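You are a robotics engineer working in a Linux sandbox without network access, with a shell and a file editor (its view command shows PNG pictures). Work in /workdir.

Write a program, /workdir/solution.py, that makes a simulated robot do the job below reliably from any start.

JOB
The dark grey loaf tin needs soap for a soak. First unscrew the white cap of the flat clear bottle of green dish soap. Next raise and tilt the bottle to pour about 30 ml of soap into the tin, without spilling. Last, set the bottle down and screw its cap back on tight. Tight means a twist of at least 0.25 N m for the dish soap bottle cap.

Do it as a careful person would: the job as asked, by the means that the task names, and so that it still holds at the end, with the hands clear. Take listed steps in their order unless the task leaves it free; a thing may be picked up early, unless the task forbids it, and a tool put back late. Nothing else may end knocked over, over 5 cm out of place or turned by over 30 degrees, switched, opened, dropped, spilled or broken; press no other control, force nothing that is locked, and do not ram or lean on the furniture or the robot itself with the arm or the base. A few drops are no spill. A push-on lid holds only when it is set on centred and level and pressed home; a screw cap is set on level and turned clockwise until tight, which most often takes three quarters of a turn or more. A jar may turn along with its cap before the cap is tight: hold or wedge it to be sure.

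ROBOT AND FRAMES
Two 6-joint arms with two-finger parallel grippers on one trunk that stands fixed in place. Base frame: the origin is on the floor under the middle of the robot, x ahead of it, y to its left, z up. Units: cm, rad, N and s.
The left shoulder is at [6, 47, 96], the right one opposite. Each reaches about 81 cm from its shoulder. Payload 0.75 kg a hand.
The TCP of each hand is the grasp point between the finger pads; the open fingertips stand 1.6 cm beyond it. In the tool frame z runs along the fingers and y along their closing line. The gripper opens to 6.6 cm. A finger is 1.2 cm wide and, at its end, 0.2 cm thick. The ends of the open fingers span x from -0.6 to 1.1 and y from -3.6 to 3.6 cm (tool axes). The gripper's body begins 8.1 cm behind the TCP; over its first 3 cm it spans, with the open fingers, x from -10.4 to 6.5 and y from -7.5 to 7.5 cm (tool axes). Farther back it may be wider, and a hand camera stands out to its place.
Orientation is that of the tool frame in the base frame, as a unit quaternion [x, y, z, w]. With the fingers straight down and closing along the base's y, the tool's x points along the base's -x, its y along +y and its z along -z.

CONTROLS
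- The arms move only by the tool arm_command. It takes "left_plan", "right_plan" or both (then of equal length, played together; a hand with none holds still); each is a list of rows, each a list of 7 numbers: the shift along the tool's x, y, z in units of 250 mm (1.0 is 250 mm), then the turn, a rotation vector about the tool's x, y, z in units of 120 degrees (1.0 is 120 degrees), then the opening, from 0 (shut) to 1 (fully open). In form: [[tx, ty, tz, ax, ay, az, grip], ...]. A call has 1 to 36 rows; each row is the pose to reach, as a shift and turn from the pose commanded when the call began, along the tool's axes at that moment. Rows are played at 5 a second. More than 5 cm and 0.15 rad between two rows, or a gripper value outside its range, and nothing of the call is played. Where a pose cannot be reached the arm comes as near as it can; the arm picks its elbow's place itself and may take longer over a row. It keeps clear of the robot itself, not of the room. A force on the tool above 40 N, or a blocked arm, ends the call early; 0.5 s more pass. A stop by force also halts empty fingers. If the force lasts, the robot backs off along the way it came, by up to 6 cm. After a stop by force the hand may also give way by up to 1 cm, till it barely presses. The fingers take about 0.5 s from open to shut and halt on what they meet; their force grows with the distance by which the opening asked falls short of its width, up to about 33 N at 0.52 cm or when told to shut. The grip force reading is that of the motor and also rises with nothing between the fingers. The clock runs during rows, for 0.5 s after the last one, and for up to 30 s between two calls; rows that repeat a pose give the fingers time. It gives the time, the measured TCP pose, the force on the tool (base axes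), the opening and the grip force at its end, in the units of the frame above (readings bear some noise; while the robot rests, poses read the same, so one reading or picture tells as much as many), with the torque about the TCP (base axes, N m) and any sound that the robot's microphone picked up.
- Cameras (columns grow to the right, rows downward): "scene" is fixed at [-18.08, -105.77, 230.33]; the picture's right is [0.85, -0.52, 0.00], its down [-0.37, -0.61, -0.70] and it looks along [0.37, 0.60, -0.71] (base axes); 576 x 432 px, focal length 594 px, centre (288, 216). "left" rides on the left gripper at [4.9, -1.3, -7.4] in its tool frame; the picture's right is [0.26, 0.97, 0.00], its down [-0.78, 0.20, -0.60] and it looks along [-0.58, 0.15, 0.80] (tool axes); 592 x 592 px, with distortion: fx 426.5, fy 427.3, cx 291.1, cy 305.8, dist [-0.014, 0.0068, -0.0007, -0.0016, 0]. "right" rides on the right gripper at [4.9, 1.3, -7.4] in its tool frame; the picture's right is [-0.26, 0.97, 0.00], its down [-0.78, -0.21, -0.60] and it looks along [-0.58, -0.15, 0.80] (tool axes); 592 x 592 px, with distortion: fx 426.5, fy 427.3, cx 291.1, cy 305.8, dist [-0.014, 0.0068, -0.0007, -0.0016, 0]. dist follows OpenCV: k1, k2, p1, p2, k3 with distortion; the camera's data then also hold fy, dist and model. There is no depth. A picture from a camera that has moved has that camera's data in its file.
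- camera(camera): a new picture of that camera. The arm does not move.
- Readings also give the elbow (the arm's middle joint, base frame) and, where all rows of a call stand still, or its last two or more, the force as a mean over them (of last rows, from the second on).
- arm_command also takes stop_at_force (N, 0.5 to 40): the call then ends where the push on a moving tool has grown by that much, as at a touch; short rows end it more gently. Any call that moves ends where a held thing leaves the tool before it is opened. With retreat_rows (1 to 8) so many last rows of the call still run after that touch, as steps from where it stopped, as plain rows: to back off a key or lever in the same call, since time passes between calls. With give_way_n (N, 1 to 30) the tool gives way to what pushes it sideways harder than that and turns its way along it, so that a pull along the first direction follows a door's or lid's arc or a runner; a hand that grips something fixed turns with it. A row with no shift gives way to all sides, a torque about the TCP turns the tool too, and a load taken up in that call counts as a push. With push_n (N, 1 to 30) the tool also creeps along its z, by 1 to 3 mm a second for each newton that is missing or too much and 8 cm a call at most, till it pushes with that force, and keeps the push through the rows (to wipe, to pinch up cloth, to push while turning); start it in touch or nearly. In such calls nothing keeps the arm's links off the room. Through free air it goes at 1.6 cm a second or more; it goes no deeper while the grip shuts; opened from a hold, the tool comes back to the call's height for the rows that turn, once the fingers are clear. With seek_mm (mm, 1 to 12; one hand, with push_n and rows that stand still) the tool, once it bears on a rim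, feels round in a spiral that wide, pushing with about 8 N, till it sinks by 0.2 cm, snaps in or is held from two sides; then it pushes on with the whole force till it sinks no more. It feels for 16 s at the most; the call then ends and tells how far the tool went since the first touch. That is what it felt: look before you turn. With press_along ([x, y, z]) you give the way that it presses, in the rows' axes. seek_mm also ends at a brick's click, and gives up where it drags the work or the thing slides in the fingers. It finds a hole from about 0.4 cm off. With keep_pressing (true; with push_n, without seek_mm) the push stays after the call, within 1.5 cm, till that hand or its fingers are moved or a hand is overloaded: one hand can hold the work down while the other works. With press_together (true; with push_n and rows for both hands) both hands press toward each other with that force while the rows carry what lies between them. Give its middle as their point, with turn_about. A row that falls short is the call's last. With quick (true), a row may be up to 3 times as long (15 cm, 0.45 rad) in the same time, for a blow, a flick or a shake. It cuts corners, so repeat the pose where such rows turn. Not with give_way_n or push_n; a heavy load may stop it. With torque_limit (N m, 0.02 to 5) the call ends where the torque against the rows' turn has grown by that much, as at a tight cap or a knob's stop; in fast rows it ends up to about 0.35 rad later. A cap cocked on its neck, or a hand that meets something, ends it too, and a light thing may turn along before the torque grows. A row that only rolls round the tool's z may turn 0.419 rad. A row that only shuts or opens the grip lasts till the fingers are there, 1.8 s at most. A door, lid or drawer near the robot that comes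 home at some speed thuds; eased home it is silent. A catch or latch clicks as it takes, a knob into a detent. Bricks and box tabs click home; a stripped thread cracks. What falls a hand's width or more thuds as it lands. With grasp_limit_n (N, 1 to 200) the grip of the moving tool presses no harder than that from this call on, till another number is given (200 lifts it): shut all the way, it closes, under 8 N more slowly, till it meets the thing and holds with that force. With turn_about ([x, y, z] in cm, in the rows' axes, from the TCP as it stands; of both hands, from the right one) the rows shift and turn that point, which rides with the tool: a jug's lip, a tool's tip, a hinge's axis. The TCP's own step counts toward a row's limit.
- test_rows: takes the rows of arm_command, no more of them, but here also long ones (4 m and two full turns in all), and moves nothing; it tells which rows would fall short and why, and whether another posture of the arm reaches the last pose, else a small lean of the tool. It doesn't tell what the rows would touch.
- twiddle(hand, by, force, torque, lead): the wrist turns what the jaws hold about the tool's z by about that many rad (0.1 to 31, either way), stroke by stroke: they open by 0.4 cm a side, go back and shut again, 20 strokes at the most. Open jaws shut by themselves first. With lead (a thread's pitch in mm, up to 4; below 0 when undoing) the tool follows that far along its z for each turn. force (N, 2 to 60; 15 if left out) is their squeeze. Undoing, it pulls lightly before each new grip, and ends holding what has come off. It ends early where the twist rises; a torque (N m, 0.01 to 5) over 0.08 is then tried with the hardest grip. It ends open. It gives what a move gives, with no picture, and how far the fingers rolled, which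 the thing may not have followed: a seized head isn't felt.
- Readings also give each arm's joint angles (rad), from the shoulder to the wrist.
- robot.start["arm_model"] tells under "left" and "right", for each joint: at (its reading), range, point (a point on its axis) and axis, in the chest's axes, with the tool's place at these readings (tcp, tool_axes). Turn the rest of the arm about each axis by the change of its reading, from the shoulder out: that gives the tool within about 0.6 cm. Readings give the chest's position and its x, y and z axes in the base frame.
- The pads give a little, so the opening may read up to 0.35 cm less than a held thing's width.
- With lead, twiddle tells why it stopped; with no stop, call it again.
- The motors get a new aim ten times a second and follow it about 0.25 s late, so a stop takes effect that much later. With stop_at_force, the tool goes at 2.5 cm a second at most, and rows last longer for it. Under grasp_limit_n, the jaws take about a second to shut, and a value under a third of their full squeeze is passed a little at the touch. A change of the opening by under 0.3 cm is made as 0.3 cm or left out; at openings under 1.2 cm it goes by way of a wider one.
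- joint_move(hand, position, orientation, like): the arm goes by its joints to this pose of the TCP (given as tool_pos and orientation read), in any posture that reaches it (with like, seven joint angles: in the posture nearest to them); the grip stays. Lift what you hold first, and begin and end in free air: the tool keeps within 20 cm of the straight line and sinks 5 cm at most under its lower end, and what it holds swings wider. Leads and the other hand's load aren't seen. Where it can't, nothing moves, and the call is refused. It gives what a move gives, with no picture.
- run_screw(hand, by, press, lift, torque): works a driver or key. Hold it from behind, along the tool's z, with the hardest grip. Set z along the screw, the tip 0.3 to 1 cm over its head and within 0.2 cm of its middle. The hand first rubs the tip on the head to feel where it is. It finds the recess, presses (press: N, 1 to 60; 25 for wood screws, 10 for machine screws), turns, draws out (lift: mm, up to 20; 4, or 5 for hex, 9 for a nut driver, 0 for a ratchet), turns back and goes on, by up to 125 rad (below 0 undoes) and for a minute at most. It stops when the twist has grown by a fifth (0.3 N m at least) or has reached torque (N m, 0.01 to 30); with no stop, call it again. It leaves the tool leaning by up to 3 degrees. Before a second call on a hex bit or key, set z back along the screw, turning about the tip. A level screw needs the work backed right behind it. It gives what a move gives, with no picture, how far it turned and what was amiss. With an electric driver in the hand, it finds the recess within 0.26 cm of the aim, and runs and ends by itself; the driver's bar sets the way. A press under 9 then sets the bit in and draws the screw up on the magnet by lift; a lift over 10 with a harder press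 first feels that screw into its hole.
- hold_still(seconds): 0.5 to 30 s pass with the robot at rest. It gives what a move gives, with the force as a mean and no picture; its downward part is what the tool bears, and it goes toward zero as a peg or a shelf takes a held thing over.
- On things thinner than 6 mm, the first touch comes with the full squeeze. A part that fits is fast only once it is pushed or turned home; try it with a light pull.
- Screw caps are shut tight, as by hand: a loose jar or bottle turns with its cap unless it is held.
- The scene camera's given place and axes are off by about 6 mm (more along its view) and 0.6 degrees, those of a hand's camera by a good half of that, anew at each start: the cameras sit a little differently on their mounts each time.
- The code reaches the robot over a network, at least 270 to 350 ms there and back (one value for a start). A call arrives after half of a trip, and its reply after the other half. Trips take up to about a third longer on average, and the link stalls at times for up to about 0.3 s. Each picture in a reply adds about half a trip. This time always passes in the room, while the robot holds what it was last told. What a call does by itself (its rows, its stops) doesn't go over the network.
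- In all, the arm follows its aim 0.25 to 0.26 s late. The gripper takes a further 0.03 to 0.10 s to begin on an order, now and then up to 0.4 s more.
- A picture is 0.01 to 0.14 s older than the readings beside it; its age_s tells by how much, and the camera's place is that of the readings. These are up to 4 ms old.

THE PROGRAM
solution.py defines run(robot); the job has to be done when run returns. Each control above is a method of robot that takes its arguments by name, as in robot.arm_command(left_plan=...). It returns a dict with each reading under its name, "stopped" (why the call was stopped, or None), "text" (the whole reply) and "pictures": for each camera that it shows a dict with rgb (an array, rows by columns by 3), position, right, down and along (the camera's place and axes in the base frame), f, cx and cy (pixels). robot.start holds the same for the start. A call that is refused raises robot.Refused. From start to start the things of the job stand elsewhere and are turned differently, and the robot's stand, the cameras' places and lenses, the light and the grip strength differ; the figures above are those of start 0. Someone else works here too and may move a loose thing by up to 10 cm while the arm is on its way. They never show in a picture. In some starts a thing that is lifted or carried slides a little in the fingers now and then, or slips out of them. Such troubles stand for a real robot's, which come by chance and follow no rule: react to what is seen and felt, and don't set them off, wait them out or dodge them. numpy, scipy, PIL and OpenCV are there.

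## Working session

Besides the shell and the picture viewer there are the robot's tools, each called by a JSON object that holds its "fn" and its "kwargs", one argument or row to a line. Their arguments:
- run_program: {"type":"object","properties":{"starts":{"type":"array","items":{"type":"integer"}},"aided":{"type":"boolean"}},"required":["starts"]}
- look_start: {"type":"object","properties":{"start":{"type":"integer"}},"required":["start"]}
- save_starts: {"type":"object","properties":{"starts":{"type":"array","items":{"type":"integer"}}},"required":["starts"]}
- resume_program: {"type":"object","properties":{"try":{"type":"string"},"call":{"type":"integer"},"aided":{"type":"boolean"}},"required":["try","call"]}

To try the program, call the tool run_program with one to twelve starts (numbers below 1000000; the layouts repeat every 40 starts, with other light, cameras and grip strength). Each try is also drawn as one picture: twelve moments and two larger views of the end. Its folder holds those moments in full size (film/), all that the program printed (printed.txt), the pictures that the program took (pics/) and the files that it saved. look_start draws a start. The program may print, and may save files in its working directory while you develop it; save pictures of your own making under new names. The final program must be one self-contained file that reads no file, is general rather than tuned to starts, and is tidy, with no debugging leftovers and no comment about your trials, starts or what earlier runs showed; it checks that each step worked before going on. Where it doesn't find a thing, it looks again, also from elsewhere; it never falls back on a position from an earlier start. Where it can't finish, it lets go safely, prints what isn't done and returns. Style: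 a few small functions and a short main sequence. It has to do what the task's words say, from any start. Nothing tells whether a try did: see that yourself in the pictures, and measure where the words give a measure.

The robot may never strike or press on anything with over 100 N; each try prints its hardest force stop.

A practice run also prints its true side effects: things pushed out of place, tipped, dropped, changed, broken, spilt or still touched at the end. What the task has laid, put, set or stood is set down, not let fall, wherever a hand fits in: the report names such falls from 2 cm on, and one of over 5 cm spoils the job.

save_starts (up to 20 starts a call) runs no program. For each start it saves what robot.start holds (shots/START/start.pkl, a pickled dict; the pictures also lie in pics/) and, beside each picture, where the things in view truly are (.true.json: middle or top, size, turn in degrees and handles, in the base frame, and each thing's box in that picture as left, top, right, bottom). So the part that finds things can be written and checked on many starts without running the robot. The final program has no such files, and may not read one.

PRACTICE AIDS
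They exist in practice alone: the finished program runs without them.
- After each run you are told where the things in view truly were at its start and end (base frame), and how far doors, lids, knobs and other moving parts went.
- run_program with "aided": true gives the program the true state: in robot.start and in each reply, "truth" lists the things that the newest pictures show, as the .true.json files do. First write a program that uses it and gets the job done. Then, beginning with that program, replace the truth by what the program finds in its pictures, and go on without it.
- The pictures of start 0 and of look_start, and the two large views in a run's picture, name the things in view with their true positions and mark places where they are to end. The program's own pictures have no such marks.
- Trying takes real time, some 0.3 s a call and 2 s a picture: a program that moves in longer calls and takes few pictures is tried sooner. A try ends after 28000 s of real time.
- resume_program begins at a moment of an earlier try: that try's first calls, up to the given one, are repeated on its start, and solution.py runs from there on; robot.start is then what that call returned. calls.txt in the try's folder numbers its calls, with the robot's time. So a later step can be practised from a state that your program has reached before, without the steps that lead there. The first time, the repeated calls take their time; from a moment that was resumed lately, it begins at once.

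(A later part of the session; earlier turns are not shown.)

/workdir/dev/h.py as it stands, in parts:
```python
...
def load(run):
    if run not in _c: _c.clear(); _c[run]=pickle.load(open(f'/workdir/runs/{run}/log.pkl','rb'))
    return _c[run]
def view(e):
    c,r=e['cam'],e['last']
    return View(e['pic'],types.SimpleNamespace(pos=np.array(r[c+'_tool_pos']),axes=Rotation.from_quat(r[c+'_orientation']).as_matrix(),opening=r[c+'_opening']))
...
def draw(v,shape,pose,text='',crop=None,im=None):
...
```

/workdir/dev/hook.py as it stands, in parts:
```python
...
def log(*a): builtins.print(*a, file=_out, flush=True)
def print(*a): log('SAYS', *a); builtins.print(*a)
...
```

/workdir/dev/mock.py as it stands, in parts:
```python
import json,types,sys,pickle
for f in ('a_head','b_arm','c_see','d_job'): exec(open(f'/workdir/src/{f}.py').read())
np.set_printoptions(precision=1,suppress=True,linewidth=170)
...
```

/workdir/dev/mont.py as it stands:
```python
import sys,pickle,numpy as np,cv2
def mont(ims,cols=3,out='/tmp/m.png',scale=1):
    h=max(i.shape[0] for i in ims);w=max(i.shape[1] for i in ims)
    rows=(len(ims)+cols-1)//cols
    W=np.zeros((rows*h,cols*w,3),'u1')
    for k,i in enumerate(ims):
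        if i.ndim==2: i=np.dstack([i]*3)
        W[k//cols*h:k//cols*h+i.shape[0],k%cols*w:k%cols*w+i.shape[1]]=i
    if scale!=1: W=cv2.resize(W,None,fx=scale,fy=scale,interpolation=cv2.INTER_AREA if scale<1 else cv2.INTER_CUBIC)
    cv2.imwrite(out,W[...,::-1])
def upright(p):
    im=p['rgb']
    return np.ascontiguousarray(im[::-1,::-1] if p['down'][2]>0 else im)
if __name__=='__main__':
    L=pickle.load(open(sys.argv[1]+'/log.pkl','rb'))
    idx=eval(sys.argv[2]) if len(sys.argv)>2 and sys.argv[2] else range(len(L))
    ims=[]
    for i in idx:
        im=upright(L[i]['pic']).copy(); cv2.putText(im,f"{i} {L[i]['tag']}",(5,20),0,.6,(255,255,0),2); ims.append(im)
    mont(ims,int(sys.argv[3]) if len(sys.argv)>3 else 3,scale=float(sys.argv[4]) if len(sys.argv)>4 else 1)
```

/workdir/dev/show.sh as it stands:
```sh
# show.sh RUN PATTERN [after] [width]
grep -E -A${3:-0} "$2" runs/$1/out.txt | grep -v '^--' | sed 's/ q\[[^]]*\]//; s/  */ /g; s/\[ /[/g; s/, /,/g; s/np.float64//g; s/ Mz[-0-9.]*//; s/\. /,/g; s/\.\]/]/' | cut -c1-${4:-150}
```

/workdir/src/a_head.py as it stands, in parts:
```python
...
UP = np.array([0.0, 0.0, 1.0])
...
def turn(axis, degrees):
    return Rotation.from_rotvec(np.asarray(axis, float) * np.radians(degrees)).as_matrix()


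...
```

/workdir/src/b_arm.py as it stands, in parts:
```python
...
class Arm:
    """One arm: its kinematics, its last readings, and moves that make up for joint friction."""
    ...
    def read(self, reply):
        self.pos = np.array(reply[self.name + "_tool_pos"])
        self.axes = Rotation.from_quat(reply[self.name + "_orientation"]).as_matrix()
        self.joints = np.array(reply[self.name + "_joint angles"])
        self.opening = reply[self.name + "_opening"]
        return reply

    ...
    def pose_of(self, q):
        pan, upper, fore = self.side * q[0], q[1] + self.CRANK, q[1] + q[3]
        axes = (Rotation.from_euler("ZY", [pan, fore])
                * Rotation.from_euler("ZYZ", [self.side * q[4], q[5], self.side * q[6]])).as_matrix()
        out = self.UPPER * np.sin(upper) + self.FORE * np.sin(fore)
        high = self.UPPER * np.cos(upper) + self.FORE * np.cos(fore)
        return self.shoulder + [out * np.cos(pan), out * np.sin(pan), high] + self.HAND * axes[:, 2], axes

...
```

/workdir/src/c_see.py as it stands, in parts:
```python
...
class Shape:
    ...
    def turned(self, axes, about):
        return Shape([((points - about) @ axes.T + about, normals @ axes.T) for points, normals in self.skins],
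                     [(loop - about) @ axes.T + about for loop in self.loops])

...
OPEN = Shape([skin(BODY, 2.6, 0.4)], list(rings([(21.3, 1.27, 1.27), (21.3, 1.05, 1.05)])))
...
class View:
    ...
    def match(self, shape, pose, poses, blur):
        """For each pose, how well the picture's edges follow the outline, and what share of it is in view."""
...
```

```bash
cd /workdir; python dev/sum.py 020 m | cut -c1-700; python dev/level2.py $(ls runs | grep 020_)
```

```text
start0 1251s T0.76 B0.33 ?0.39 C0.72 O0.38 stir19 strokes3 Mz-0.53,-0.58,-0.18,-0.52 B[31.0,20.5,100.7] y64 t0 C[31.0,20.5,110.8] y126 t0 | T[-1.41 1.03] S[1.37 -1.29 -0.15] corr3.6; T[3.36 -1.37] S[2.64 2.29 1.83] corr3.7; T[2.39 1.91] S[5.98 1.45 -1.39] corr3.6; T[6.1 1.58] S[9.72 1.25 -1.63] corr3.6; T[9.53 1.31] S[13.4 0.97 -2.25] corr3.9; T[13.51 0.72] S[16.99 0.29 -2.32] corr3.5; "The pouring was broken off: the bottle couldn't be aimed at the tin"; tighten True; drag_tin dragged=[-2.49 -3.26 0.]; 4 NONE@PIC36; STOP 300 736s r go<glide<fetch<open_bottle stopped in row 4 (right hand): the force on the tool passed its limit at 40 N (the reading; "Beginning again: the right arm was stoppe
start2 472s T0.65 B0.47 ?0.49 C0.68 O0.41 stir3 strokes2 Mz-0.54,-0.48 B[34.1,20.4,100.7] y67 t0 C[34.1,20.4,110.8] y-80 t0 | T[-0.3 2.36] S[1.22 -0.96 -1.2] corr3.6; T[1.38 -2.23] S[1.21 -0.39 -0.04] corr1.8; T[1.42 -0.3] S[1.52 -1.2 -0.64] corr0.9; tilt100.0; SOAP 26.6 r5.14 off[-1.25 -1. ] at[0. 0. 0.]; tighten True
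start9 516s T0.73 B0.51 ?0.58 C0.80 O0.46 stir5 strokes2 Mz-0.36,-0.56 B[32.5,21.2,100.7] y69 t0 C[32.5,21.2,110.8] y-73 t0 | T[-1.17 2.68] S[0.98 -1.12 0.8] corr4.4; T[1.2 -1.95] S[1.14 0.06 0.56] corr2.0; T[1.12 0.4] S[1.6 -0.96 -0.28] corr1.4; T[1.28 -1.09] S[1.83 -1.35 -0.52] corr0.6; tilt96.5; tilt97.5; SOAP 43.1 r6.55 off[-2.75 -1. ] at[6. -0.5 0.]; tighten True
start13 513s T0.78 B0.35 ?0.50 C0.63 O0.41 stir4 strokes2 Mz-0.53,-0.5 B[32.5,21.3,100.7] y70 t0 C[32.5,21.3,110.8] y-79 t0 | 4 NONE@PIC1; 4 NONE@PIC2; T[0.4 0.28] S[-1.76 -0.13 -1.42] corr2.2; T[-1.46 -0.17] S[-1.39 -0.39 -1.01] corr0.2; tilt95.5; SOAP 40.9 r6.38 off[-1. 0.25] at[-2. 0. 0.]; tighten True
start16 867s T0.73 B-0.00 stir0 strokes1 Mz B[42.2,21.2,100.7] y61 t0 C[42.2,21.2,110.8] y61 t0 | 4 NONE@PIC17; "Beginning again: the left hand doesn't see the bottle"; 4 NONE@PIC18; 4 NONE@PIC23; "Beginning again: the left hand doesn't see the bottle"; 4 NONE@PIC24; STOP 215 609s l go<overview<find_tin<choose_spot<fetch<open_bottle stopped in row 3 (left hand): the force on the tool passed its limit at 47 N (the readings; "Beginning again: the left arm was stopped: stopped in row 3 (left hand): the force on the tool passed its"; 4 NONE@PIC28; 4 NONE@PIC29; 4 NONE@PIC30; STOP 260 749s r go<overview<find_bottle<fetch<open_bottle stopped in row 5 (right hand): the force on the tool passed its 
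start17 601s T0.70 B0.54 ?0.48 C0.67 O0.48 stir1 strokes2 Mz-0.56,-0.51 B[38.0,23.2,100.7] y57 t0 C[38.0,23.2,110.8] y-89 t0 | drag_tin dragged=[-5.32 -5.99 0.]; drag_tin dragged=[-7.56 -8.67 0.]; 2@PIC3; T[-0.8 1.27] S[0.04 0.11 -0.71] corr1.4; T[0.39 -0.49] S[0.23 0.08 -0.67] corr0.6; tilt96.5; tilt97.0; SOAP 34.9 r5.89 off[0.5 1. ] at[-5. -1. 0.]; tighten True; drag_tin dragged=[-1.31 -1.51 0.]
start18 478s T0.66 B0.51 ?0.48 C0.75 O0.44 stir4 strokes2 Mz-0.47,-0.55 B[33.5,22.7,100.7] y65 t0 C[33.5,22.7,110.8] y-84 t0 | T[-0.52 0.28] S[0.26 -1.43 -0.69] corr1.9; T[0.64 -1.] S[1.06 -1.45 -0.92] corr0.6; tilt99.5; SOAP 33.1 r5.74 off[0. 2.5] at[0. 0. 0.]; tighten True
start25 456s T0.72 B0.50 ?0.55 C0.74 O0.47 stir4 strokes2 Mz-0.61,-0.58 B[35.4,18.8,100.7] y59 t0 C[35.4,18.8,110.8] y-90 t0 | T[-1.08 1.89] S[0.31 -0.49 -0.38] corr2.8; T[1.06 -1.73] S[1.48 -2. -0.85] corr0.5; tilt99.0; SOAP 35.5 r5.94 off[-3. -1.25] at[2.5 -0.5 0.]; tighten True
start30 564s T0.58 B0.48 ?0.48 C0.72 O0.47 stir4 strokes2 Mz-0.5,-0.5 B[31.4,17.7,100.7] y65 t0 C[31.4,17.7,110.8] y-81 t0 | drag_tin dragged=[-2.04 -3.28 0.]; T[-1.59 3.15] S[0.32 -0.11 0.68] corr3.8; T[0.02 -0.96] S[-0.06 -0.4 -0.05] corr0.6; tilt99.0; SOAP 34.3 r5.84 off[0.75 1. ] at[-4.5 -0.5 0.]; tighten True; drag_tin dragged=[-1.05 -1.7 0.]
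start31 455s T0.68 B0.46 ?0.49 stir0 strokes1 Mz B[29.9,22.6,100.7] y-110 t0 C[55.7,44.7,91.5] y-101 t90 | T[-0.94 -0.74] S[0.41 -0.85 0.27] corr1.4; T[0.39 -0.88] S[0.37 -1.05 -0.07] corr0.2; tilt97.5; tilt96.5; SOAP 37.3 r6.09 off[-1.5 -0.5] at[0. 0. 0.]; STOP 215 434s l go<seat_cap<close_bottle stopped in row 29 (left hand): the held thing left the tool; the commanded pose is now the; "The job is not finished: the left arm was stopped: stopped in row 29 (left hand): the held thing left the"
start37 541s T0.74 B0.51 ?0.35 C0.74 O0.50 stir3 strokes2 Mz-0.31,-0.54 B[33.6,20.7,100.7] y-111 t0 C[33.6,20.7,110.8] y111 t0 | drag_tin dragged=[-1.56 -2.32 0.]; T[-3.96 4.28] S[-5.28 0.72 3.17] corr3.8; T[-3.63 2.04] S[-3.09 0.51 4.08] corr1.6; T[-3.22 -0.01] S[-2.63 1.77 5.56] corr1.9; T[-2.24 1.9] S[-3.31 0.43 3.62] corr1.8; T[-3.44 0.66] S[-3.21 0.95 5.04] corr0.4; tilt102.5; SOAP 27.7 r5.25 off[3. 0.25] at[-5.5 -2. 0.]; tighten True
start39 465s T0.71 B0.46 ?0.54 C0.66 O0.48 stir6 strokes2 Mz-0.54,-0.56 B[36.3,20.6,100.7] y-116 t0 C[36.3,20.6,110.8] y86 t0 | T[-1.24 2.72] S[-0.83 0.65 0.06] corr2.1; T[-0.27 -0.4] S[-0.49 -0.4 0.68] corr0.2; tilt101.0; SOAP 26.6 r5.14 off[-2. 0.5] at[0. 0. 0.]; tighten True
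020_start0 fit0.57 3.46(0.27) 4.92(0.17) 6.76(0.13)
020_start13 fit0.56 3.46(0.49) 1.34(0.14) 4.00(0.13)
020_start16 fit0.56 3.42(0.30) 1.20(0.15) 2.02(0.12)
020_start17 fit0.62 2.30(0.21) 2.02(0.16) 4.26(0.13)
020_start18 fit0.55 3.32(0.22) 1.20(0.18) 6.64(0.15)
020_start2 fit0.63 2.72(0.43) 4.02(0.14) 5.54(0.12)
020_start25 fit0.53 3.00(0.31) 2.12(0.16) 1.84(0.13)
020_start30 fit0.63 3.06(0.43) 2.10(0.11) 6.54(0.10)
020_start31 fit0.56 2.86(0.29) 6.70(0.21) 6.02(0.20)
020_start37 fit0.64 1.86(0.32) 3.70(0.31) 4.86(0.16)
020_start39 fit0.66 3.36(0.30) 5.90(0.22) 5.20(0.20)
020_start9 fit0.62 3.10(0.41) 1.86(0.18) 6.50(0.10)
```

```bash
cd /workdir; ls runs/019_start39 runs/020_start31; sh dev/show.sh 020_start31 "watch|park<set_down|seat_cap|park<unscrew|grip_cap<unscrew" 0 170 | cut -d' ' -f1,2,4- | tail -24; cat > dev/t9.py <<'E'
exec(open('/workdir/dev/h.py').read())
ims=[]
for run,k in [a.split(':') for a in sys.argv[1:]]:
    E=[e for e in load(run) if 'check_mouth' in e['tag']]
    e=E[int(k)]; v=view(e); nm,pose,fit,g,sp=e['fits'][0]
    R=Rotation.from_quat(e['last']['right_orientation']).as_matrix()
    sh=OPEN.turned(R@turn([0,1,0],-90),21.3*UP)
    ims.append(draw(v,sh,pose,f'{run} {k} {fit:.2f}'))
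mont(ims,3,scale=.85)
E
python dev/t9.py 020_start0:0 020_start0:2 020_start37:1 020_start2:1 020_start18:1 020_start17:1
```

```text
runs/019_start39:
calls.txt
film
film.png
log.pkl
out.txt
pics
printed.txt
solution.py

runs/020_start31:
calls.txt
film
film.png
log.pkl
out.txt
pics
printed.txt
solution.py
82 242s go<grip_cap<unscrew<open_bottle [29.33 22.19 114.66] o6.56 F[1,-2,-2] B[29.9,22.5,100.7] y-110 t1 C[29.8,22.5,110.8] y-110 t1 
83 244s go<grip_cap<unscrew<open_bottle [29.6 22.44 112.02] o6.56 F[11,-11,10] B[29.9,22.5,100.7] y-110 t1 C[29.9,22.5,110.8] y-110 t1 
84 245s go<grip_cap<unscrew<open_bottle [29.61 22.6 112.23] o6.56 F[-1,-2,-7] B[29.9,22.5,100.7] y-110 t1 C[29.9,22.5,110.8] y-110 t1 
85 246s go<grip_cap<unscrew<open_bottle [29.52 22.49 112.58] o6.56 F[-2,2,-10] B[29.9,22.5,100.7] y-110 t1 C[29.9,22.5,110.8] y-110 t1 
86 247s go<grip_cap<unscrew<open_bottle [29.54 22.44 112.29] o6.56 F[12,-10,10] B[29.9,22.5,100.7] y-110 t1 C[29.9,22.5,110.8] y-110 t1 
87 248s rest<grip_cap<unscrew<open_bottle [29.64 22.55 112.28] o6.56 F[3,-3,1] B[29.9,22.5,100.7] y-110 t1 C[29.9,22.5,110.8] y-110 t1 
88 250s fingers<grip_cap<unscrew<open_bottle [29.52 22.43 112.33] o2.94 F[-3,0,-0] B[30.0,22.5,100.8] y-110 t2 C[30.0,22.9,110.9] y-110 t2 
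100 280s go<park<unscrew<open_bottle [26.72 47.29 120.32] o2.92 F[10,-2,11] B[30.2,22.5,100.8] y-110 t2 C[26.8,47.6,118.5] y-101 t5 
108 301s go<watch<check_mouth<aim_mouth<pour [45.04 22.01 125.51] o2.92 F[-15,6,-13] B[56.0,1.0,108.6] y-154 t59 C[46.0,20.6,123.3] y-110 t48 
109 302s rest<watch<check_mouth<aim_mouth<pour [45.11 21.98 125.48] o2.92 F[-4,1,-3] B[56.0,1.0,108.6] y-154 t59 C[46.0,20.6,123.3] y-110 t48 
110 PIC16 watch<check_mouth<aim_mouth<pour
111 306s go<watch<aim_mouth<pour [43.44 23.66 122.79] o2.92 F[-15,7,-17] B[56.0,1.0,108.6] y-154 t59 C[44.1,23.0,120.6] y-96 t24 
112 307s rest<watch<aim_mouth<pour [43.38 23.63 123.04] o2.92 F[-19,10,-22] B[56.0,1.0,108.6] y-154 t59 C[44.0,23.0,120.9] y-96 t24 
113 PIC17 watch<aim_mouth<pour
116 313s go<watch<check_mouth<aim_mouth<pour [45.43 21.29 125.05] o2.92 F[17,-8,14] B[54.7,1.1,108.5] y-154 t59 C[46.3,19.9,122.9] y-109 t48 
117 314s rest<watch<check_mouth<aim_mouth<pour [45.43 21.36 124.95] o2.92 F[-9,3,-13] B[54.7,1.1,108.5] y-154 t59 C[46.3,20.0,122.8] y-109 t48 
118 PIC18 watch<check_mouth<aim_mouth<pour
119 318s go<watch<aim_mouth<pour [43.45 23.74 123.21] o2.89 F[-19,8,-21] B[54.7,1.1,108.5] y-154 t59 C[44.2,23.0,120.7] y-95 t26 
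120 319s rest<watch<aim_mouth<pour [43.46 23.74 123.14] o2.89 F[6,-3,7] B[54.7,1.1,108.5] y-154 t59 C[44.2,22.9,120.6] y-95 t26 
121 PIC19 watch<aim_mouth<pour
206 406s go<park<set_down<close_bottle [26.9 47.11 120.39] o2.89 F[9,-1,10] B[54.6,1.1,108.9] y-153 t60 C[27.1,47.5,118.2] y-101 t9 
215 434s go<seat_cap<close_bottle [24.96 30.55 119.36] o0.0 F[2,-2,6] B[29.8,22.4,100.8] y-110 t2 C[50.7,34.9,91.5] y64 t90 stopped in row 29 (left hand): the held thin
```

View /tmp/m.png

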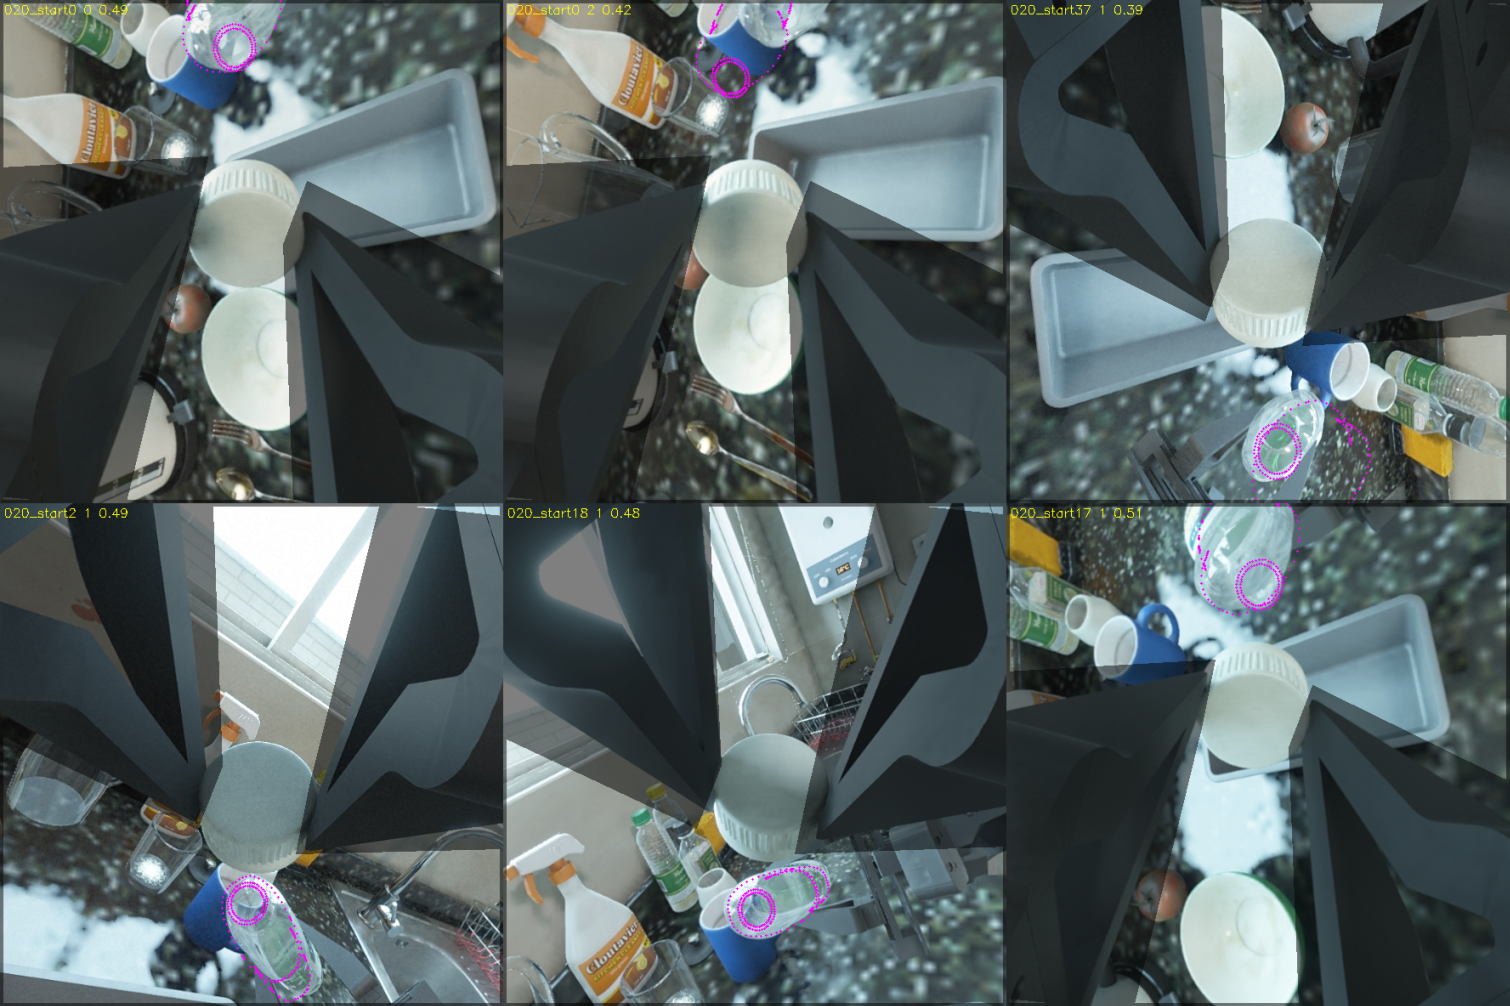

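```bash
cd /workdir; cat > dev/slide.py <<'E'
import sys,re,glob,numpy as np
num=lambda s:np.array([float(x) for x in re.findall(r'-?\d+\.?\d*',s)])
for d in sorted(glob.glob(f'/workdir/runs/{sys.argv[1]}_start*')):
    o=[]
    for l in open(d+'/out.txt'):
        m=re.match(r'\d+ (\d+)s (\w) (\S+) \[(.*?)\] o(\S+) .*B\[(.*?)\] y\S+ t(\d+) C\[(.*?)\] y\S+ t(\d+)',l)
        if not m: continue
        t,h,tag,p,op,B,bt,C,ct=m.groups(); p,B,C=num(p),num(B),num(C)
        if re.match('fingers<grip_cap<unscrew|go<park<unscrew|go<park<set_down|go<over_neck',tag): o.append(f"{tag.split('<')[1][:2]}{t}:{p[2]-C[2]:.2f}/{ct}")
        if re.match('rest<grip_waist|rest<set_down',tag): o.append(f"[B {p[2]-B[2]:.2f}/{bt}]")
    print(d.split('_')[-1],' '.join(o[:12]))
E
python dev/slide.py 020; sh dev/show.sh 020_start16 "FIT|NOTE|square_up|SAYS" 0 150 | head -40
```

```text
start0 [B -0.75/3] gr308:1.49/2 pa339:1.25/7 pa438:1.26/7 [B -0.75/2] ov473:1.49/2 ov509:1.47/3 ov510:1.47/5 ov546:1.52/5 ov547:1.46/5 [B -0.46/3] gr970:1.37/3
start13 [B -2.04/1] gr294:1.44/1 pa324:1.59/3 pa416:1.59/4 [B -0.25/8] ov448:1.60/1
start16 [B 0.72/3]
start17 [B -0.04/0] gr310:1.51/0 pa341:1.88/1 pa470:1.86/2 [B 1.59/3] ov501:1.83/0
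start18 [B -0.45/1] gr260:1.27/0 pa291:1.47/1 pa382:1.49/1 [B -0.47/0] ov414:1.52/2
start2 [B 0.38/0] gr243:1.72/1 pa274:1.78/1 pa380:1.81/1 [B 0.45/2] ov413:1.75/2
start25 [B -0.48/0] gr245:1.12/1 pa276:1.19/3 pa362:1.16/3 [B -0.47/1] ov393:1.11/2
start30 [B 0.55/1] gr293:1.37/2 pa324:1.76/5 pa422:1.75/5 [B 1.31/1] ov451:1.87/4
start31 [B -0.77/1] gr250:1.43/2 pa280:1.82/5 pa406:2.19/9 [B 0.43/2]
start37 [B 0.50/1] gr283:0.70/1 pa313:0.75/5 pa446:0.91/5 [B 4.47/1] ov479:1.14/2
start39 [B 0.48/3] gr245:1.08/3 pa275:1.59/5 pa362:1.85/3 [B 1.84/1] ov394:1.94/0
start9 [B -0.11/1] gr238:1.25/1 pa268:1.10/6 pa418:1.19/5 [B -0.07/1] ov448:1.37/4
 FIT TIN 0.78 [63.06 16.94 89.02 73.51 0.49 5.98] err[0.76 2.24 -0.98] yaw1
 FIT BOTTLE 0.70 [68.12 -11.2 90.68 -27.64 -3.09 -6.17] err[-0.98 0.6 0.68] yaw-1
 FIT BOTTLE 0.68 [67.22 -10.44 91.13 -24.51 -4.7 -6.74] err[-1.88 1.36 1.13] yaw2
 FIT BOTTLE 0.71 [67.5 -10.63 91.16 -26.1 -4.39 -6.51] err[-1.6 1.17 1.16] yaw1
 FIT TIN 0.79 [63.14 16.71 88.96 73.55 0.8 5.94] err[0.84 2.01 -1.04] yaw1
 NOTE choose_spot spot=[39.75 22,90,] 
40 108s l go<close_in<from_above<square_up<open_bottle [33.41 27.01 117.51] o6.6 F[-10,8,-11] B[42.0,21.9,100.7] y7 t0 C[42.0,21.9,110.8] y7 t0 
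41 PIC5 left close_in<from_above<square_up<open_bottle
 FIT BOTTLE 0.61 [41.56 23.8 90.43 8,2,4.36] err[-0.44 1.9 0.43] yaw1
42 114s l go<close_in<from_above<square_up<open_bottle [41.38 23.73 114.68] o6.6 F[-16,10,-13] B[42.0,21.9,100.7] y7 t0 C[42.0,21.9,110.8] y7 t0 
43 PIC6 left close_in<from_above<square_up<open_bottle
 FIT BOTTLE 0.62 [41.72 23.36 90.74 9.98 1.84 4.69] err[-0.28 1.46 0.74] yaw3
44 127s l go<from_above<square_up<open_bottle [41.91 23.36 114.81] o6.6 F[-16,11,-13] B[42.0,21.9,100.7] y7 t0 C[42.0,21.9,110.8] y7 t0 
45 PIC7 left from_above<square_up<open_bottle
 FIT BOTTLE 0.46 [42.51 23.24 90.86 25.37 0.77 2.42] err[0.51 1.34 0.86] yaw18
46 133s l go<grip_cap<square_up<open_bottle [42.19 23.27 115.14] o6.6 F[-20,13,-17] B[42.0,21.9,100.7] y7 t0 C[42.0,21.9,110.8] y7 t0 
47 134s l go<grip_cap<square_up<open_bottle [42.54 23.29 111.69] o6.6 F[22,-14,14] B[42.0,21.9,100.7] y7 t0 C[42.0,21.9,110.8] y7 t0 
48 136s l go<grip_cap<square_up<open_bottle [42.33 23.44 112.44] o6.6 F[7,-5,-2] B[42.0,21.9,100.7] y7 t0 C[42.0,21.9,110.8] y7 t0 
49 137s l go<grip_cap<square_up<open_bottle [42.14 23.43 112.85] o6.6 F[22,-13,14] B[42.0,21.9,100.7] y7 t0 C[42.0,21.9,110.8] y7 t0 
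50 138s l go<grip_cap<square_up<open_bottle [42.18 23.37 112.68] o6.6 F[-16,10,-12] B[42.0,21.9,100.7] y7 t0 C[42.0,21.9,110.8] y7 t0 
51 140s l rest<grip_cap<square_up<open_bottle [42.19 23.4 112.71] o6.6 F[-11,7,-12] B[42.0,21.9,100.7] y7 t0 C[42.0,21.9,110.8] y7 t0 
52 141s l fingers<grip_cap<square_up<open_bottle [42.2 23.42 112.74] o2.9 F[-3,2,-0] B[41.9,22.0,100.7] y7 t1 C[41.9,22.0,110.8] y7 t1 
53 143s l roll<square_up<open_bottle [42.25 23.53 112.73] o2.9 F[9,-6,7] B[42.4,21.9,100.7] y53 t2 C[42.2,22.1,110.8] y53 t2 
54 144s l rest<withdraw<square_up<open_bottle [42.26 23.53 112.74] o2.9 F[0,-1,0] B[42.4,21.9,100.7] y53 t2 C[42.2,22.1,110.8] y53 t2 
55 146s l fingers<withdraw<square_up<open_bottle [42.37 23.69 112.74] o6.6 F[10,-6,7] B[42.6,21.7,100.7] y53 t0 C[42.6,21.6,110.8] y53 t0 
56 148s l go<withdraw<square_up<open_bottle [42.55 23.56 115.8 ] o6.6 F[-12,9,-10] B[42.6,21.7,100.7] y53 t0 C[42.6,21.7,110.8] y53 t0 
57 150s l go<close_in<from_above<square_up<open_bottle [35.43 27.92 118.67] o6.6 F[16,-9,14] B[42.6,21.7,100.7] y53 t0 C[42.6,21.7,110.8] y53 t0 
58 PIC8 left close_in<from_above<square_up<open_bottle
 FIT BOTTLE 0.66 [41.82 23.69 90.45 54.69 0.53 3.19] err[-0.78 1.99 0.45] yaw2
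59 157s l go<close_in<from_above<square_up<open_bottle [42.01 23.71 114.51] o6.6 F[-12,6,-6] B[42.6,21.7,100.7] y53 t0 C[42.6,21.7,110.8] y53 t0 
60 PIC9 left close_in<from_above<square_up<open_bottle
 FIT BOTTLE 0.61 [42.45 23.07 90.61 54.18 1.87 5.07] err[-0.15 1.37 0.61] yaw1
61 170s l go<from_above<square_up<open_bottle [42.26 23.46 114.89] o6.6 F[-8,6,-4] B[42.6,21.7,100.7] y53 t0 C[42.6,21.7,110.8] y53 t0 
62 PIC10 left from_above<square_up<open_bottle
 FIT BOTTLE 0.50 [43.25 22.91 90.84 51.57 2.13 5.83] err[0.65 1.21 0.84] yaw-1
63 175s l go<grip_cap<square_up<open_bottle [42.95 23.15 115.01] o6.6 F[-8,3,-4] B[42.6,21.7,100.7] y53 t0 C[42.6,21.7,110.8] y53 t0 
64 177s l go<grip_cap<square_up<open_bottle [42.97 23.29 111.74] o6.6 F[4,-2,-4] B[42.6,21.7,100.7] y53 t0 C[42.6,21.7,110.8] y53 t0 
65 178s l go<grip_cap<square_up<open_bottle [43.03 23.08 112.52] o6.6 F[-20,13,-16] B[42.6,21.7,100.7] y53 t0 C[42.6,21.7,110.8] y53 t0 
66 180s l go<grip_cap<square_up<open_bottle [43.07 23.08 112.92] o6.6 F[21,-13,13] B[42.6,21.7,100.7] y53 t0 C[42.6,21.7,110.8] y53 t0 
67 181s l go<grip_cap<square_up<open_bottle [42.99 23.28 112.54] o6.6 F[24,-15,16] B[42.6,21.7,100.7] y53 t0 C[42.6,21.7,110.8] y53 t0 
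```

```bash
cd /workdir; cat > dev/slide2.py <<'E'
import sys,re,glob,types
for f in ('a_head','b_arm'): exec(open(f'/workdir/src/{f}.py').read())
num=lambda s:np.array([float(x) for x in re.findall(r'-?\d+\.?\d*',s)])
def arm(n):
    a=Arm.__new__(Arm); a.side=1 if n=='r' else -1; a.shoulder=np.array([6,-47.*a.side,96]); return a
A={n:arm(n) for n in 'rl'}
for run in sys.argv[1:]:
    o=[]; last=None; on=False; P={}; prev={}
    for l in open(f'/workdir/runs/{run}/out.txt'):
        m=re.match(r'(\d+) (\d+)s (\w) (\S+) \[(.*?)\] o(\S+) q\[(.*?)\].*B\[(.*?)\] y\S+ t(\d+) C\[(.*?)\] y\S+ t(\d+)',l)
        if not m: continue
        n,t,h,tag,p,op,q,B,bt,C,ct=m.groups(); q=np.insert(num(q),2,0); P[h]=(num(p),A[h].pose_of(q)[1],float(op))
        if 'r' in P and P['r'][2]<4.5:
            d=(num(B)-P['r'][0])@P['r'][1]
            if 'r' in prev and np.abs(d-prev['r']).max()>.35: o.append(f"{t}s {tag[:14]} {np.round(d-prev['r'],1)}".replace('  ',' ').replace('[ ','['))
            prev['r']=d
        else: prev.pop('r',None)
    print(run,'; '.join(o))
E
python dev/slide2.py 020_start37 020_start13 020_start17 020_start39 020_start18 | cut -c1-1100; sh dev/show.sh 020_start16 "FIT|SEARCH|<unscrew|hold_bottle|SAYS|stopped" 0 150 | sed -n '16,42p' | cut -d' ' -f1,3-
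```

```text
020_start37 318s go<carry<raise [4.3 0.2 -0.5]; 321s go<carry<raise [-0.2 -0.4 -0.1]; 326s go<carry<aim_m [-1.2 -0.1 0.6]; 329s go<carry<aim_m [1.  0.2 -0. ]; 331s go<aim_mouth<p [0.6 0.4 -0.1]; 436s roll<trickle<p [-0.6 -1.3 0. ]; 448s set_down<close [-0.5 -0.4 0. ]; 450s set_down<close [-0.9 -0.1 0.1]; 455s set_down<close [1.1 1. -0.7]; 458s set_down<close [-0.1 -1.  0.2]; 460s go<set_down<cl [0.2 0.8 -0.2]; 511s fingers<tighte [-0.1 -0.7 0.2]; 513s roll<tighten<c [0.  0.6 -0. ]; 519s fingers<withdr [-0.5 -0.1 -0.7]
020_start13 338s go<carry<aim_m [1.2 -0. -0.6]; 340s go<carry<aim_m [-0.6 -0.3 0. ]; 342s go<aim_mouth<p [-0.2 -0.5 0. ]; 406s roll<trickle<p [0. 0.7 0. ]; 418s set_down<close [0.3 0.4 0. ]; 420s set_down<close [0.5 0.4 0. ]; 426s set_down<close [0.1 -0.3 0.6]; 429s set_down<close [0.3 0.8 0.1]; 431s go<set_down<cl [-0.3 -0.5 -0. ]
020_start17 140s go<glide<fetch [0.2 -0.4 -0.2]; 351s go<carry<raise [-0.1 -0.8 0.5]; 356s go<carry<aim_m [-0.4 0.6 -1. ]; 358s go<carry<aim_m [-0.9 -0.2 0. ]; 360s go<aim_mouth<p [-0.8 -0.6 0.1]; 418s roll<trickle<p [0.2 1.3 0. ]; 461s roll<trickle<p [0.2 1.2 0.1]; 472s set_down<close [0.9 0.7 0. ]; 475s set_down<close [0.9 0.4 -0.1]; 480s set_down<close [0.9 -0.7 1. ]; 484s set_down<close [1.2 0.7 -0.5]
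020_start39 69s glide<fetch<op [0. -0.1 -0.4]; 249s roll<unscrew<o [0. -0.5 0. ]; 265s right_height<u [0.  0.5 -0. ]; 288s go<carry<aim_m [0.6 0.6 1.1]; 290s go<carry<aim_m [0.7 0.8 -0. ]; 292s go<aim_mouth<p [0.3 1. -0.1]; 354s roll<trickle<p [0.6 -1.4 0. ]; 365s set_down<close [-0.2 -1. -0. ]; 367s set_down<close [-0.7 -0.8 -0. ]; 373s set_down<close [0.7 0.1 -1.1]; 376s set_down<close [0.2 -1.1 0.1]; 430s roll<tighten<c [-0.  0.5 -0. ]; 451s rest<withdraw< [0. -0.5 -0.2]
020_start18 305s go<carry<aim_m [-0.5 -0.5 0.5]; 307s go<carry<aim_m [0.6 0.1 0. ]; 310s go<aim_mouth<p [0.4 0.4 0. ]; 374s roll<trickle<p [-0.2 -0.8 0. ]; 385s set_down<close [-0.5 -0.3 0. ]; 387s set_down<close [-0.6 -0.2 -0. ]; 393s set_down<close [0.5 0.4 -0.5]; 464s rest<withdraw< [0. 0.5 0. ]
88 r go<close_in<from_front<hold_bottle<open_bottle [37.6 12.38 118.49] o6.58 F[-10,-16,-6] B[43.1,22.1,100.7] y56 t0 C[43.1,22.1,110.8] y56 t0 
89 right close_in<from_front<hold_bottle<open_bottle
 BOTTLE 0.70 [41.24 22.85 91.14 58.1 -1.4 -6.97] err[-1.86 0.75 1.14] yaw2
90 r go<close_in<from_front<hold_bottle<open_bottle [38.72 18.03 115.23] o6.58 F[-15,-17,-4] B[43.1,22.1,100.7] y56 t0 C[43.1,22.1,110.8] y56 t0 
91 right close_in<from_front<hold_bottle<open_bottle
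 BOTTLE 0.68 [41.24 22.16 91.27 72.26 0.49 -6.69] err[-1.86 0.06 1.27] yaw16
92 r go<hold_bottle<open_bottle [38.78 14.78 114.86] o6.58 F[7,16,-3] B[43.1,22.1,100.7] y56 t0 C[43.1,22.1,110.8] y56 t0 
93 r go<hold_bottle<open_bottle [38.68 14.69 114.99] o6.58 F[9,18,-3] B[43.1,22.1,100.7] y56 t0 C[43.1,22.1,110.8] y56 t0 
94 r go<hold_bottle<open_bottle [39.18 15.42 101.67] o6.58 F[1,3,5] B[43.1,22.1,100.7] y56 t0 C[43.1,22.1,110.8] y56 t0 
95 r go<hold_bottle<open_bottle [39.05 15.47 101.1 ] o6.58 F[1,3,5] B[43.1,22.1,100.7] y56 t0 C[43.1,22.1,110.8] y56 t0 
96 r fingers<grip_waist<hold_bottle<open_bottle [39.02 15.48 101.05] o6.58 F[-1,2,5] B[43.1,22.1,100.7] y56 t0 C[43.1,22.1,110.8] y56 t0 
97 r go<grip_waist<hold_bottle<open_bottle [41.16 22.23 100.9 ] o6.58 F[-9,-22,6] B[43.1,22.1,100.7] y56 t0 C[43.1,22.1,110.8] y56 t0 
98 r go<grip_waist<hold_bottle<open_bottle [40.97 22.3 100.37] o6.58 F[6,15,-10] B[43.1,22.1,100.7] y56 t0 C[43.1,22.1,110.8] y56 t0 
99 r go<grip_waist<hold_bottle<open_bottle [41.37 22.08 101.25] o6.58 F[5,11,-6] B[43.1,22.1,100.7] y56 t0 C[43.1,22.1,110.8] y56 t0 
100 r fingers<grip_waist<hold_bottle<open_bottle [41.46 22.04 101.47] o3.94 F[4,10,-2] B[44.0,21.4,100.8] y59 t3 C[44.4,21.0,110.9] y59 t3 
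101 r rest<grip_waist<hold_bottle<open_bottle [41.39 22.09 101.42] o3.94 F[-2,-2,2] B[43.9,21.4,100.7] y59 t3 C[44.3,21.1,110.8] y59 t3 
 hold_bottle offset=[-2.08 -1.16 0,] 
102 l go<close_in<from_above<unscrew<open_bottle [34.45 26.03 118.02] o6.6 F[-12,10,-11] B[43.9,21.4,100.7] y59 t3 C[44.2,21.1,110.8] y59 t3 
103 l go<close_in<from_above<unscrew<open_bottle [34.91 25.36 117.47] o6.6 F[-13,8,-12] B[43.9,21.4,100.7] y59 t3 C[44.2,21.1,110.8] y59 t3 
104 l go<close_in<from_above<unscrew<open_bottle [34.71 29.93 121.79] o6.6 F[4,-3,-2] B[43.9,21.5,100.7] y59 t2 C[44.2,21.2,110.8] y59 t2 
105 l go<close_in<from_above<unscrew<open_bottle [36.76 27.6 117.78] o6.6 F[-7,5,-3] B[43.9,21.5,100.7] y59 t2 C[44.2,21.2,110.8] y59 t2 
106 left close_in<from_above<unscrew<open_bottle
 BOTTLE 0.56 [43.94 22.85 90.92 63.12 2.76 6.12] err[-0.26 1.65 0.92] yaw4
107 l go<close_in<from_above<unscrew<open_bottle [42.71 22.14 114.43] o6.6 F[-17,12,-12] B[43.8,21.5,100.7] y59 t2 C[44.2,21.2,110.8] y59 t2 
108 l go<close_in<from_above<unscrew<open_bottle [41.83 20.63 113.44] o6.6 F[-14,12,-6] B[43.8,21.5,100.7] y59 t2 C[44.1,21.2,110.8] y59 t2 
109 l go<close_in<from_above<unscrew<open_bottle [42.82 21.39 113.58] o6.45 F[-20,0,3] B[44.0,21.4,100.8] y59 t4 C[44.6,21.8,110.9] y59 t4 
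110 l go<close_in<from_above<unscrew<open_bottle [44.84 23.64 112.82] o6.6 F[-13,7,-9] B[44.1,21.5,101.0] y60 t12 C[45.1,23.3,110.9] y60 t12 
```

```bash
cd /workdir; grep -E "^(8[4-7]|10[2-9]|11[0-3]) " runs/020_start16/out.txt | sed 's/  */ /g; s/\[ /[/g; s/<open_bottle//; s/B\[.*y[-0-9]* t[0-9]* //' | cut -c1-200; grep -E "^(10[2-9]|110)\b" runs/020_start16/calls.txt | cut -c1-200
```

```text
84 231s l go<park<square_up [32.84 47.2 120.24] o6.6 q[-0.02 -0.18 1.28 0.02 2.07 -0.63] F[12. -0. 11.] Mz0.01 
85 234s l go<park<square_up [29.98 49.5 120.08] o6.6 q[-0.12 -0.27 1.37 0.02 2.06 -0.27] F[11. 1. 11.] Mz0.03 
86 236s l go<park<square_up [26.66 49.37 119.74] o6.6 q[-0.14 -0.39 1.49 0.03 2.04 -0.3 ] F[9. 3. 11.] Mz-0.05 
87 244s r go<close_in<from_front<hold_bottle [37.4 12.28 118.39] o6.58 q[1.08 0.41 1.27 -0.01 -0.12 2.79] F[-10. -16. -5.] Mz0.01 
102 282s l go<close_in<from_above<unscrew [34.45 26.03 118.02] o6.6 q[0.64 0.1 1.04 -0.01 2.04 -0.18] F[-12. 10. -11.] Mz0.0 
103 284s l go<close_in<from_above<unscrew [34.91 25.36 117.47] o6.6 q[0.65 0.12 1.03 -0.01 2.03 -0.18] F[-13. 8. -12.] Mz-0.02 
104 286s l go<close_in<from_above<unscrew [34.71 29.93 121.79] o6.6 q[0.52 0. 1.02 0.03 2.03 -0.2 ] F[4. -3. -2.] Mz0.0 
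105 288s l go<close_in<from_above<unscrew [36.76 27.6 117.78] o6.6 q[0.56 0.13 1.01 -0. 2.03 -0.18] F[-7. 5. -3.] Mz-0.06 
106 PIC16 left close_in<from_above<unscrew
107 295s l go<close_in<from_above<unscrew [42.71 22.14 114.43] o6.6 q[0.6 0.45 0.65 -0. 2.08 -0.15] F[-17. 12. -12.] Mz-0.11 
108 296s l go<close_in<from_above<unscrew [41.83 20.63 113.44] o6.6 q[0.64 0.46 0.66 -0.02 2.08 -0.15] F[-14. 12. -6.] Mz-0.05 
109 298s l go<close_in<from_above<unscrew [42.82 21.39 113.58] o6.45 q[0.6 0.48 0.62 0.01 2.09 -0.14] F[-20. 0. 3.] Mz0.0 
110 299s l go<close_in<from_above<unscrew [44.84 23.64 112.82] o6.6 q[0.54 0.52 0.58 0. 2.12 -0.15] F[-13. 7. -9.] Mz-0.06 
111 PIC17 left close_in<from_above<unscrew
112 318s l rest<withdraw<let_go [45.03 23.87 110.98] o6.6 q[0.54 0.54 0.61 -0.02 2.12 -0.28] F[2. 0. 5.] Mz-0.02 
113 319s l fingers<withdraw<let_go [45.02 23.88 110.89] o6.6 q[0.54 0.54 0.62 -0.02 2.12 -0.28] F[2. -0. 4.] Mz0.0 
102 282.3 s arm_command
103 284.1 s arm_command
104 285.9 s arm_command
105 287.8 s arm_command
106 288.1 s camera
107 294.6 s arm_command
108 296.3 s arm_command
109 297.7 s arm_command
110 299.1 s arm_command
```

```bash
cd /workdir; cat runs/020_*/out.txt | grep -E "^[0-9]+ [0-9]+s" | sed -E 's/.*C\[[^]]*\] y[-0-9]* t[0-9]* //; s/^[0-9]+ [0-9]+s.*//; s/[0-9]+(\.[0-9]+)?/N/g' | sort | uniq -c | sort -rn | cut -c1-400 | head -20;  grep -E "^(6[1-9]|7[0-9]|8[0-3]) [0-9]+s" runs/020_start16/out.txt | sed 's/  */ /g; s/\[ /[/g; s/<open_bottle//; s/B\[.*y[-0-9]* t[0-9]* //; s/F\[.*//' | cut -c1-200
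```

```text
   2239  
    236  stops so far: N, the hardest at N N
     20 stopped in row N (left hand): the torque grew by the amount asked; the commanded pose is now the measured one stopped in row N (left hand): the torque grew by the amount asked; the commanded pose is now the measured one
      7 
      2 stopped in row N (right hand): the force on the tool passed its limit at N N (the readings are from after the stop); the commanded pose is now the measured one stops so far: N, the hardest at N N | stopped in row N (right hand): the force on the tool passed its limit at N N (the readings are from after the stop); the commanded pose is now the measured one
      2 stopped in row N (left hand): the torque grew by the amount asked; the commanded pose is now the measured one stops so far: N, the hardest at N N | stopped in row N (left hand): the torque grew by the amount asked; the commanded pose is now the measured one
      1 stopped in row N (left hand): the held thing left the tool; the commanded pose is now the measured one heard: thud, thud | stopped in row N (left hand): the held thing left the tool; the commanded pose is now the measured one
      1 stopped in row N (left hand): the force on the tool passed its limit at N N (the readings are from after the stop) (hand on the other arm); the commanded pose is now the measured one stops so far: N, the hardest at N N | stopped in row N (left hand): the force on the tool passed its limit at N N (the readings are from after the stop) (hand on the other arm); the commanded pose is now the m
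61 170s l go<from_above<square_up [42.26 23.46 114.89] o6.6 q[0.58 0.37 0.75 -0.01 2.03 -2.79] 
63 175s l go<grip_cap<square_up [42.95 23.15 115.01] o6.6 q[0.57 0.51 0.52 0.02 2.19 -1.54] 
64 177s l go<grip_cap<square_up [42.97 23.29 111.74] o6.6 q[0.56 0.43 0.76 0.01 2.05 -1.55] 
65 178s l go<grip_cap<square_up [43.03 23.08 112.52] o6.6 q[0.57 0.47 0.68 0.01 2.1 -1.55] 
66 180s l go<grip_cap<square_up [43.07 23.08 112.92] o6.6 q[0.57 0.45 0.69 0.01 2.08 -1.55] 
67 181s l go<grip_cap<square_up [42.99 23.28 112.54] o6.6 q[0.56 0.45 0.71 0.01 2.08 -1.55] 
68 182s l rest<grip_cap<square_up [43.13 23.35 112.58] o6.6 q[0.56 0.45 0.71 0.01 2.08 -1.69] 
69 184s l fingers<grip_cap<square_up [43.17 23.37 112.57] o2.82 q[0.56 0.45 0.71 0. 2.07 -1.69] 
70 185s l roll<square_up [43.18 23.42 112.67] o2.82 q[0.56 0.45 0.7 0. 2.08 -1.51] 
71 187s l rest<withdraw<square_up [43.34 23.57 112.69] o2.82 q[0.56 0.45 0.7 -0.01 2.08 -1.65] 
72 188s l fingers<withdraw<square_up [43.38 23.61 112.72] o6.6 q[0.56 0.45 0.7 -0.01 2.08 -1.65] 
73 190s l go<withdraw<square_up [43.64 23.62 114.82] o6.6 q[0.56 0.53 0.49 -0.02 2.2 -1.79] 
74 196s l go<close_in<from_above<square_up [36.89 28.59 118.36] o6.6 q[0.53 0.08 1.04 0.01 1.99 -0.18] 
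75 198s l go<close_in<from_above<square_up [36.29 26.93 116.55] o6.6 q[0.59 0.14 1.03 -0.01 2.05 -0.18] 
76 199s l go<close_in<from_above<square_up [36.78 28.47 118.34] o6.6 q[0.54 0.1 1.02 0.01 2.02 -0.19] 
77 201s l go<close_in<from_above<square_up [36.36 27.55 118.02] o6.6 q[0.57 0.11 1.02 -0.01 2.02 -0.18] 
79 208s l go<close_in<from_above<square_up [41.65 22.82 114.25] o6.6 q[0.6 0.35 0.8 -0. 2. -0.15] 
80 210s l go<close_in<from_above<square_up [42.61 23.63 113.83] o6.6 q[0.57 0.37 0.79 -0. 2.01 -0.15] 
82 223s l go<from_above<square_up [42.91 23.71 114.22] o6.6 q[0.56 0.38 0.75 -0. 2.02 -2.94] 
```

```bash
cd /workdir; python - <<'E'
import pickle,glob,re,collections
C=collections.Counter(); K=collections.Counter()
for f in glob.glob('runs/020_*/log.pkl'):
    for e in pickle.load(open(f,'rb')):
        for k in e['last']: K[k]+=1
        for l in e['last'].get('text','').split('\n'):
            C[re.sub(r'-?\d+(\.\d+)?','N',l)[:200]]+=1
for l,c in C.most_common(): print(c,l)
print(K)
E
```

```text
630 time: N
630 left_tool_pos: [N, N, N]
630 left_orientation: [N, N, N, N]
630 left_ft_force: [N, N, N]
630 left_moment: [N, N, N]
630 left_opening: N
630 left_finger_force: N
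630 left_joint angles: [N, N, N, N, N, N, N]
630 left_elbow: [N, N, N]
630 right_tool_pos: [N, N, N]
630 right_orientation: [N, N, N, N]
630 right_ft_force: [N, N, N]
630 right_moment: [N, N, N]
630 right_opening: N
630 right_finger_force: N
630 right_joint angles: [N, N, N, N, N, N, N]
630 right_elbow: [N, N, N]
630 chest position: [N, N, N]
630 chest axes: [[N, N, N], [N, N, N], [N, N, N]]
334 right joints allow a turn about the tool's z of: [N, N]
256 left joints allow a turn about the tool's z of: [N, N]
40 left_mean force: [N, N, N]
40 right_mean force: [N, N, N]
37 stops so far: N, the hardest at N N
2 left hand out of reach, approached as far as the arm can: row N (row N: joint N at its end (N is at the shoulder); short by N cm and N rad)
1 right hand out of reach, approached as far as the arm can: row N (row N: the arm is stretched; short by N cm and N rad)
Counter({'stopped': 630, 'text': 630, 'time': 630, 'left_tool_pos': 630, 'left_orientation': 630, 'left_ft_force': 630, 'left_moment': 630, 'left_opening': 630, 'left_finger_force': 630, 'left_joint angles': 630, 'left_elbow': 630, 'right_tool_pos': 630, 'right_orientation': 630, 'right_ft_force': 630, 'right_moment': 630, 'right_opening': 630, 'right_finger_force': 630, 'right_joint angles': 630, 'right_elbow': 630, 'chest position': 630, 'chest axes': 630, "right joints allow a turn about the tool's z of": 334, "left joints allow a turn about the tool's z of": 256, 'left_mean force': 40, 'right_mean force': 40, 'stops so far': 37, 'left hand out of reach, approached as far as the arm can': 2, 'right hand out of reach, approached as far as the arm can': 1})
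```

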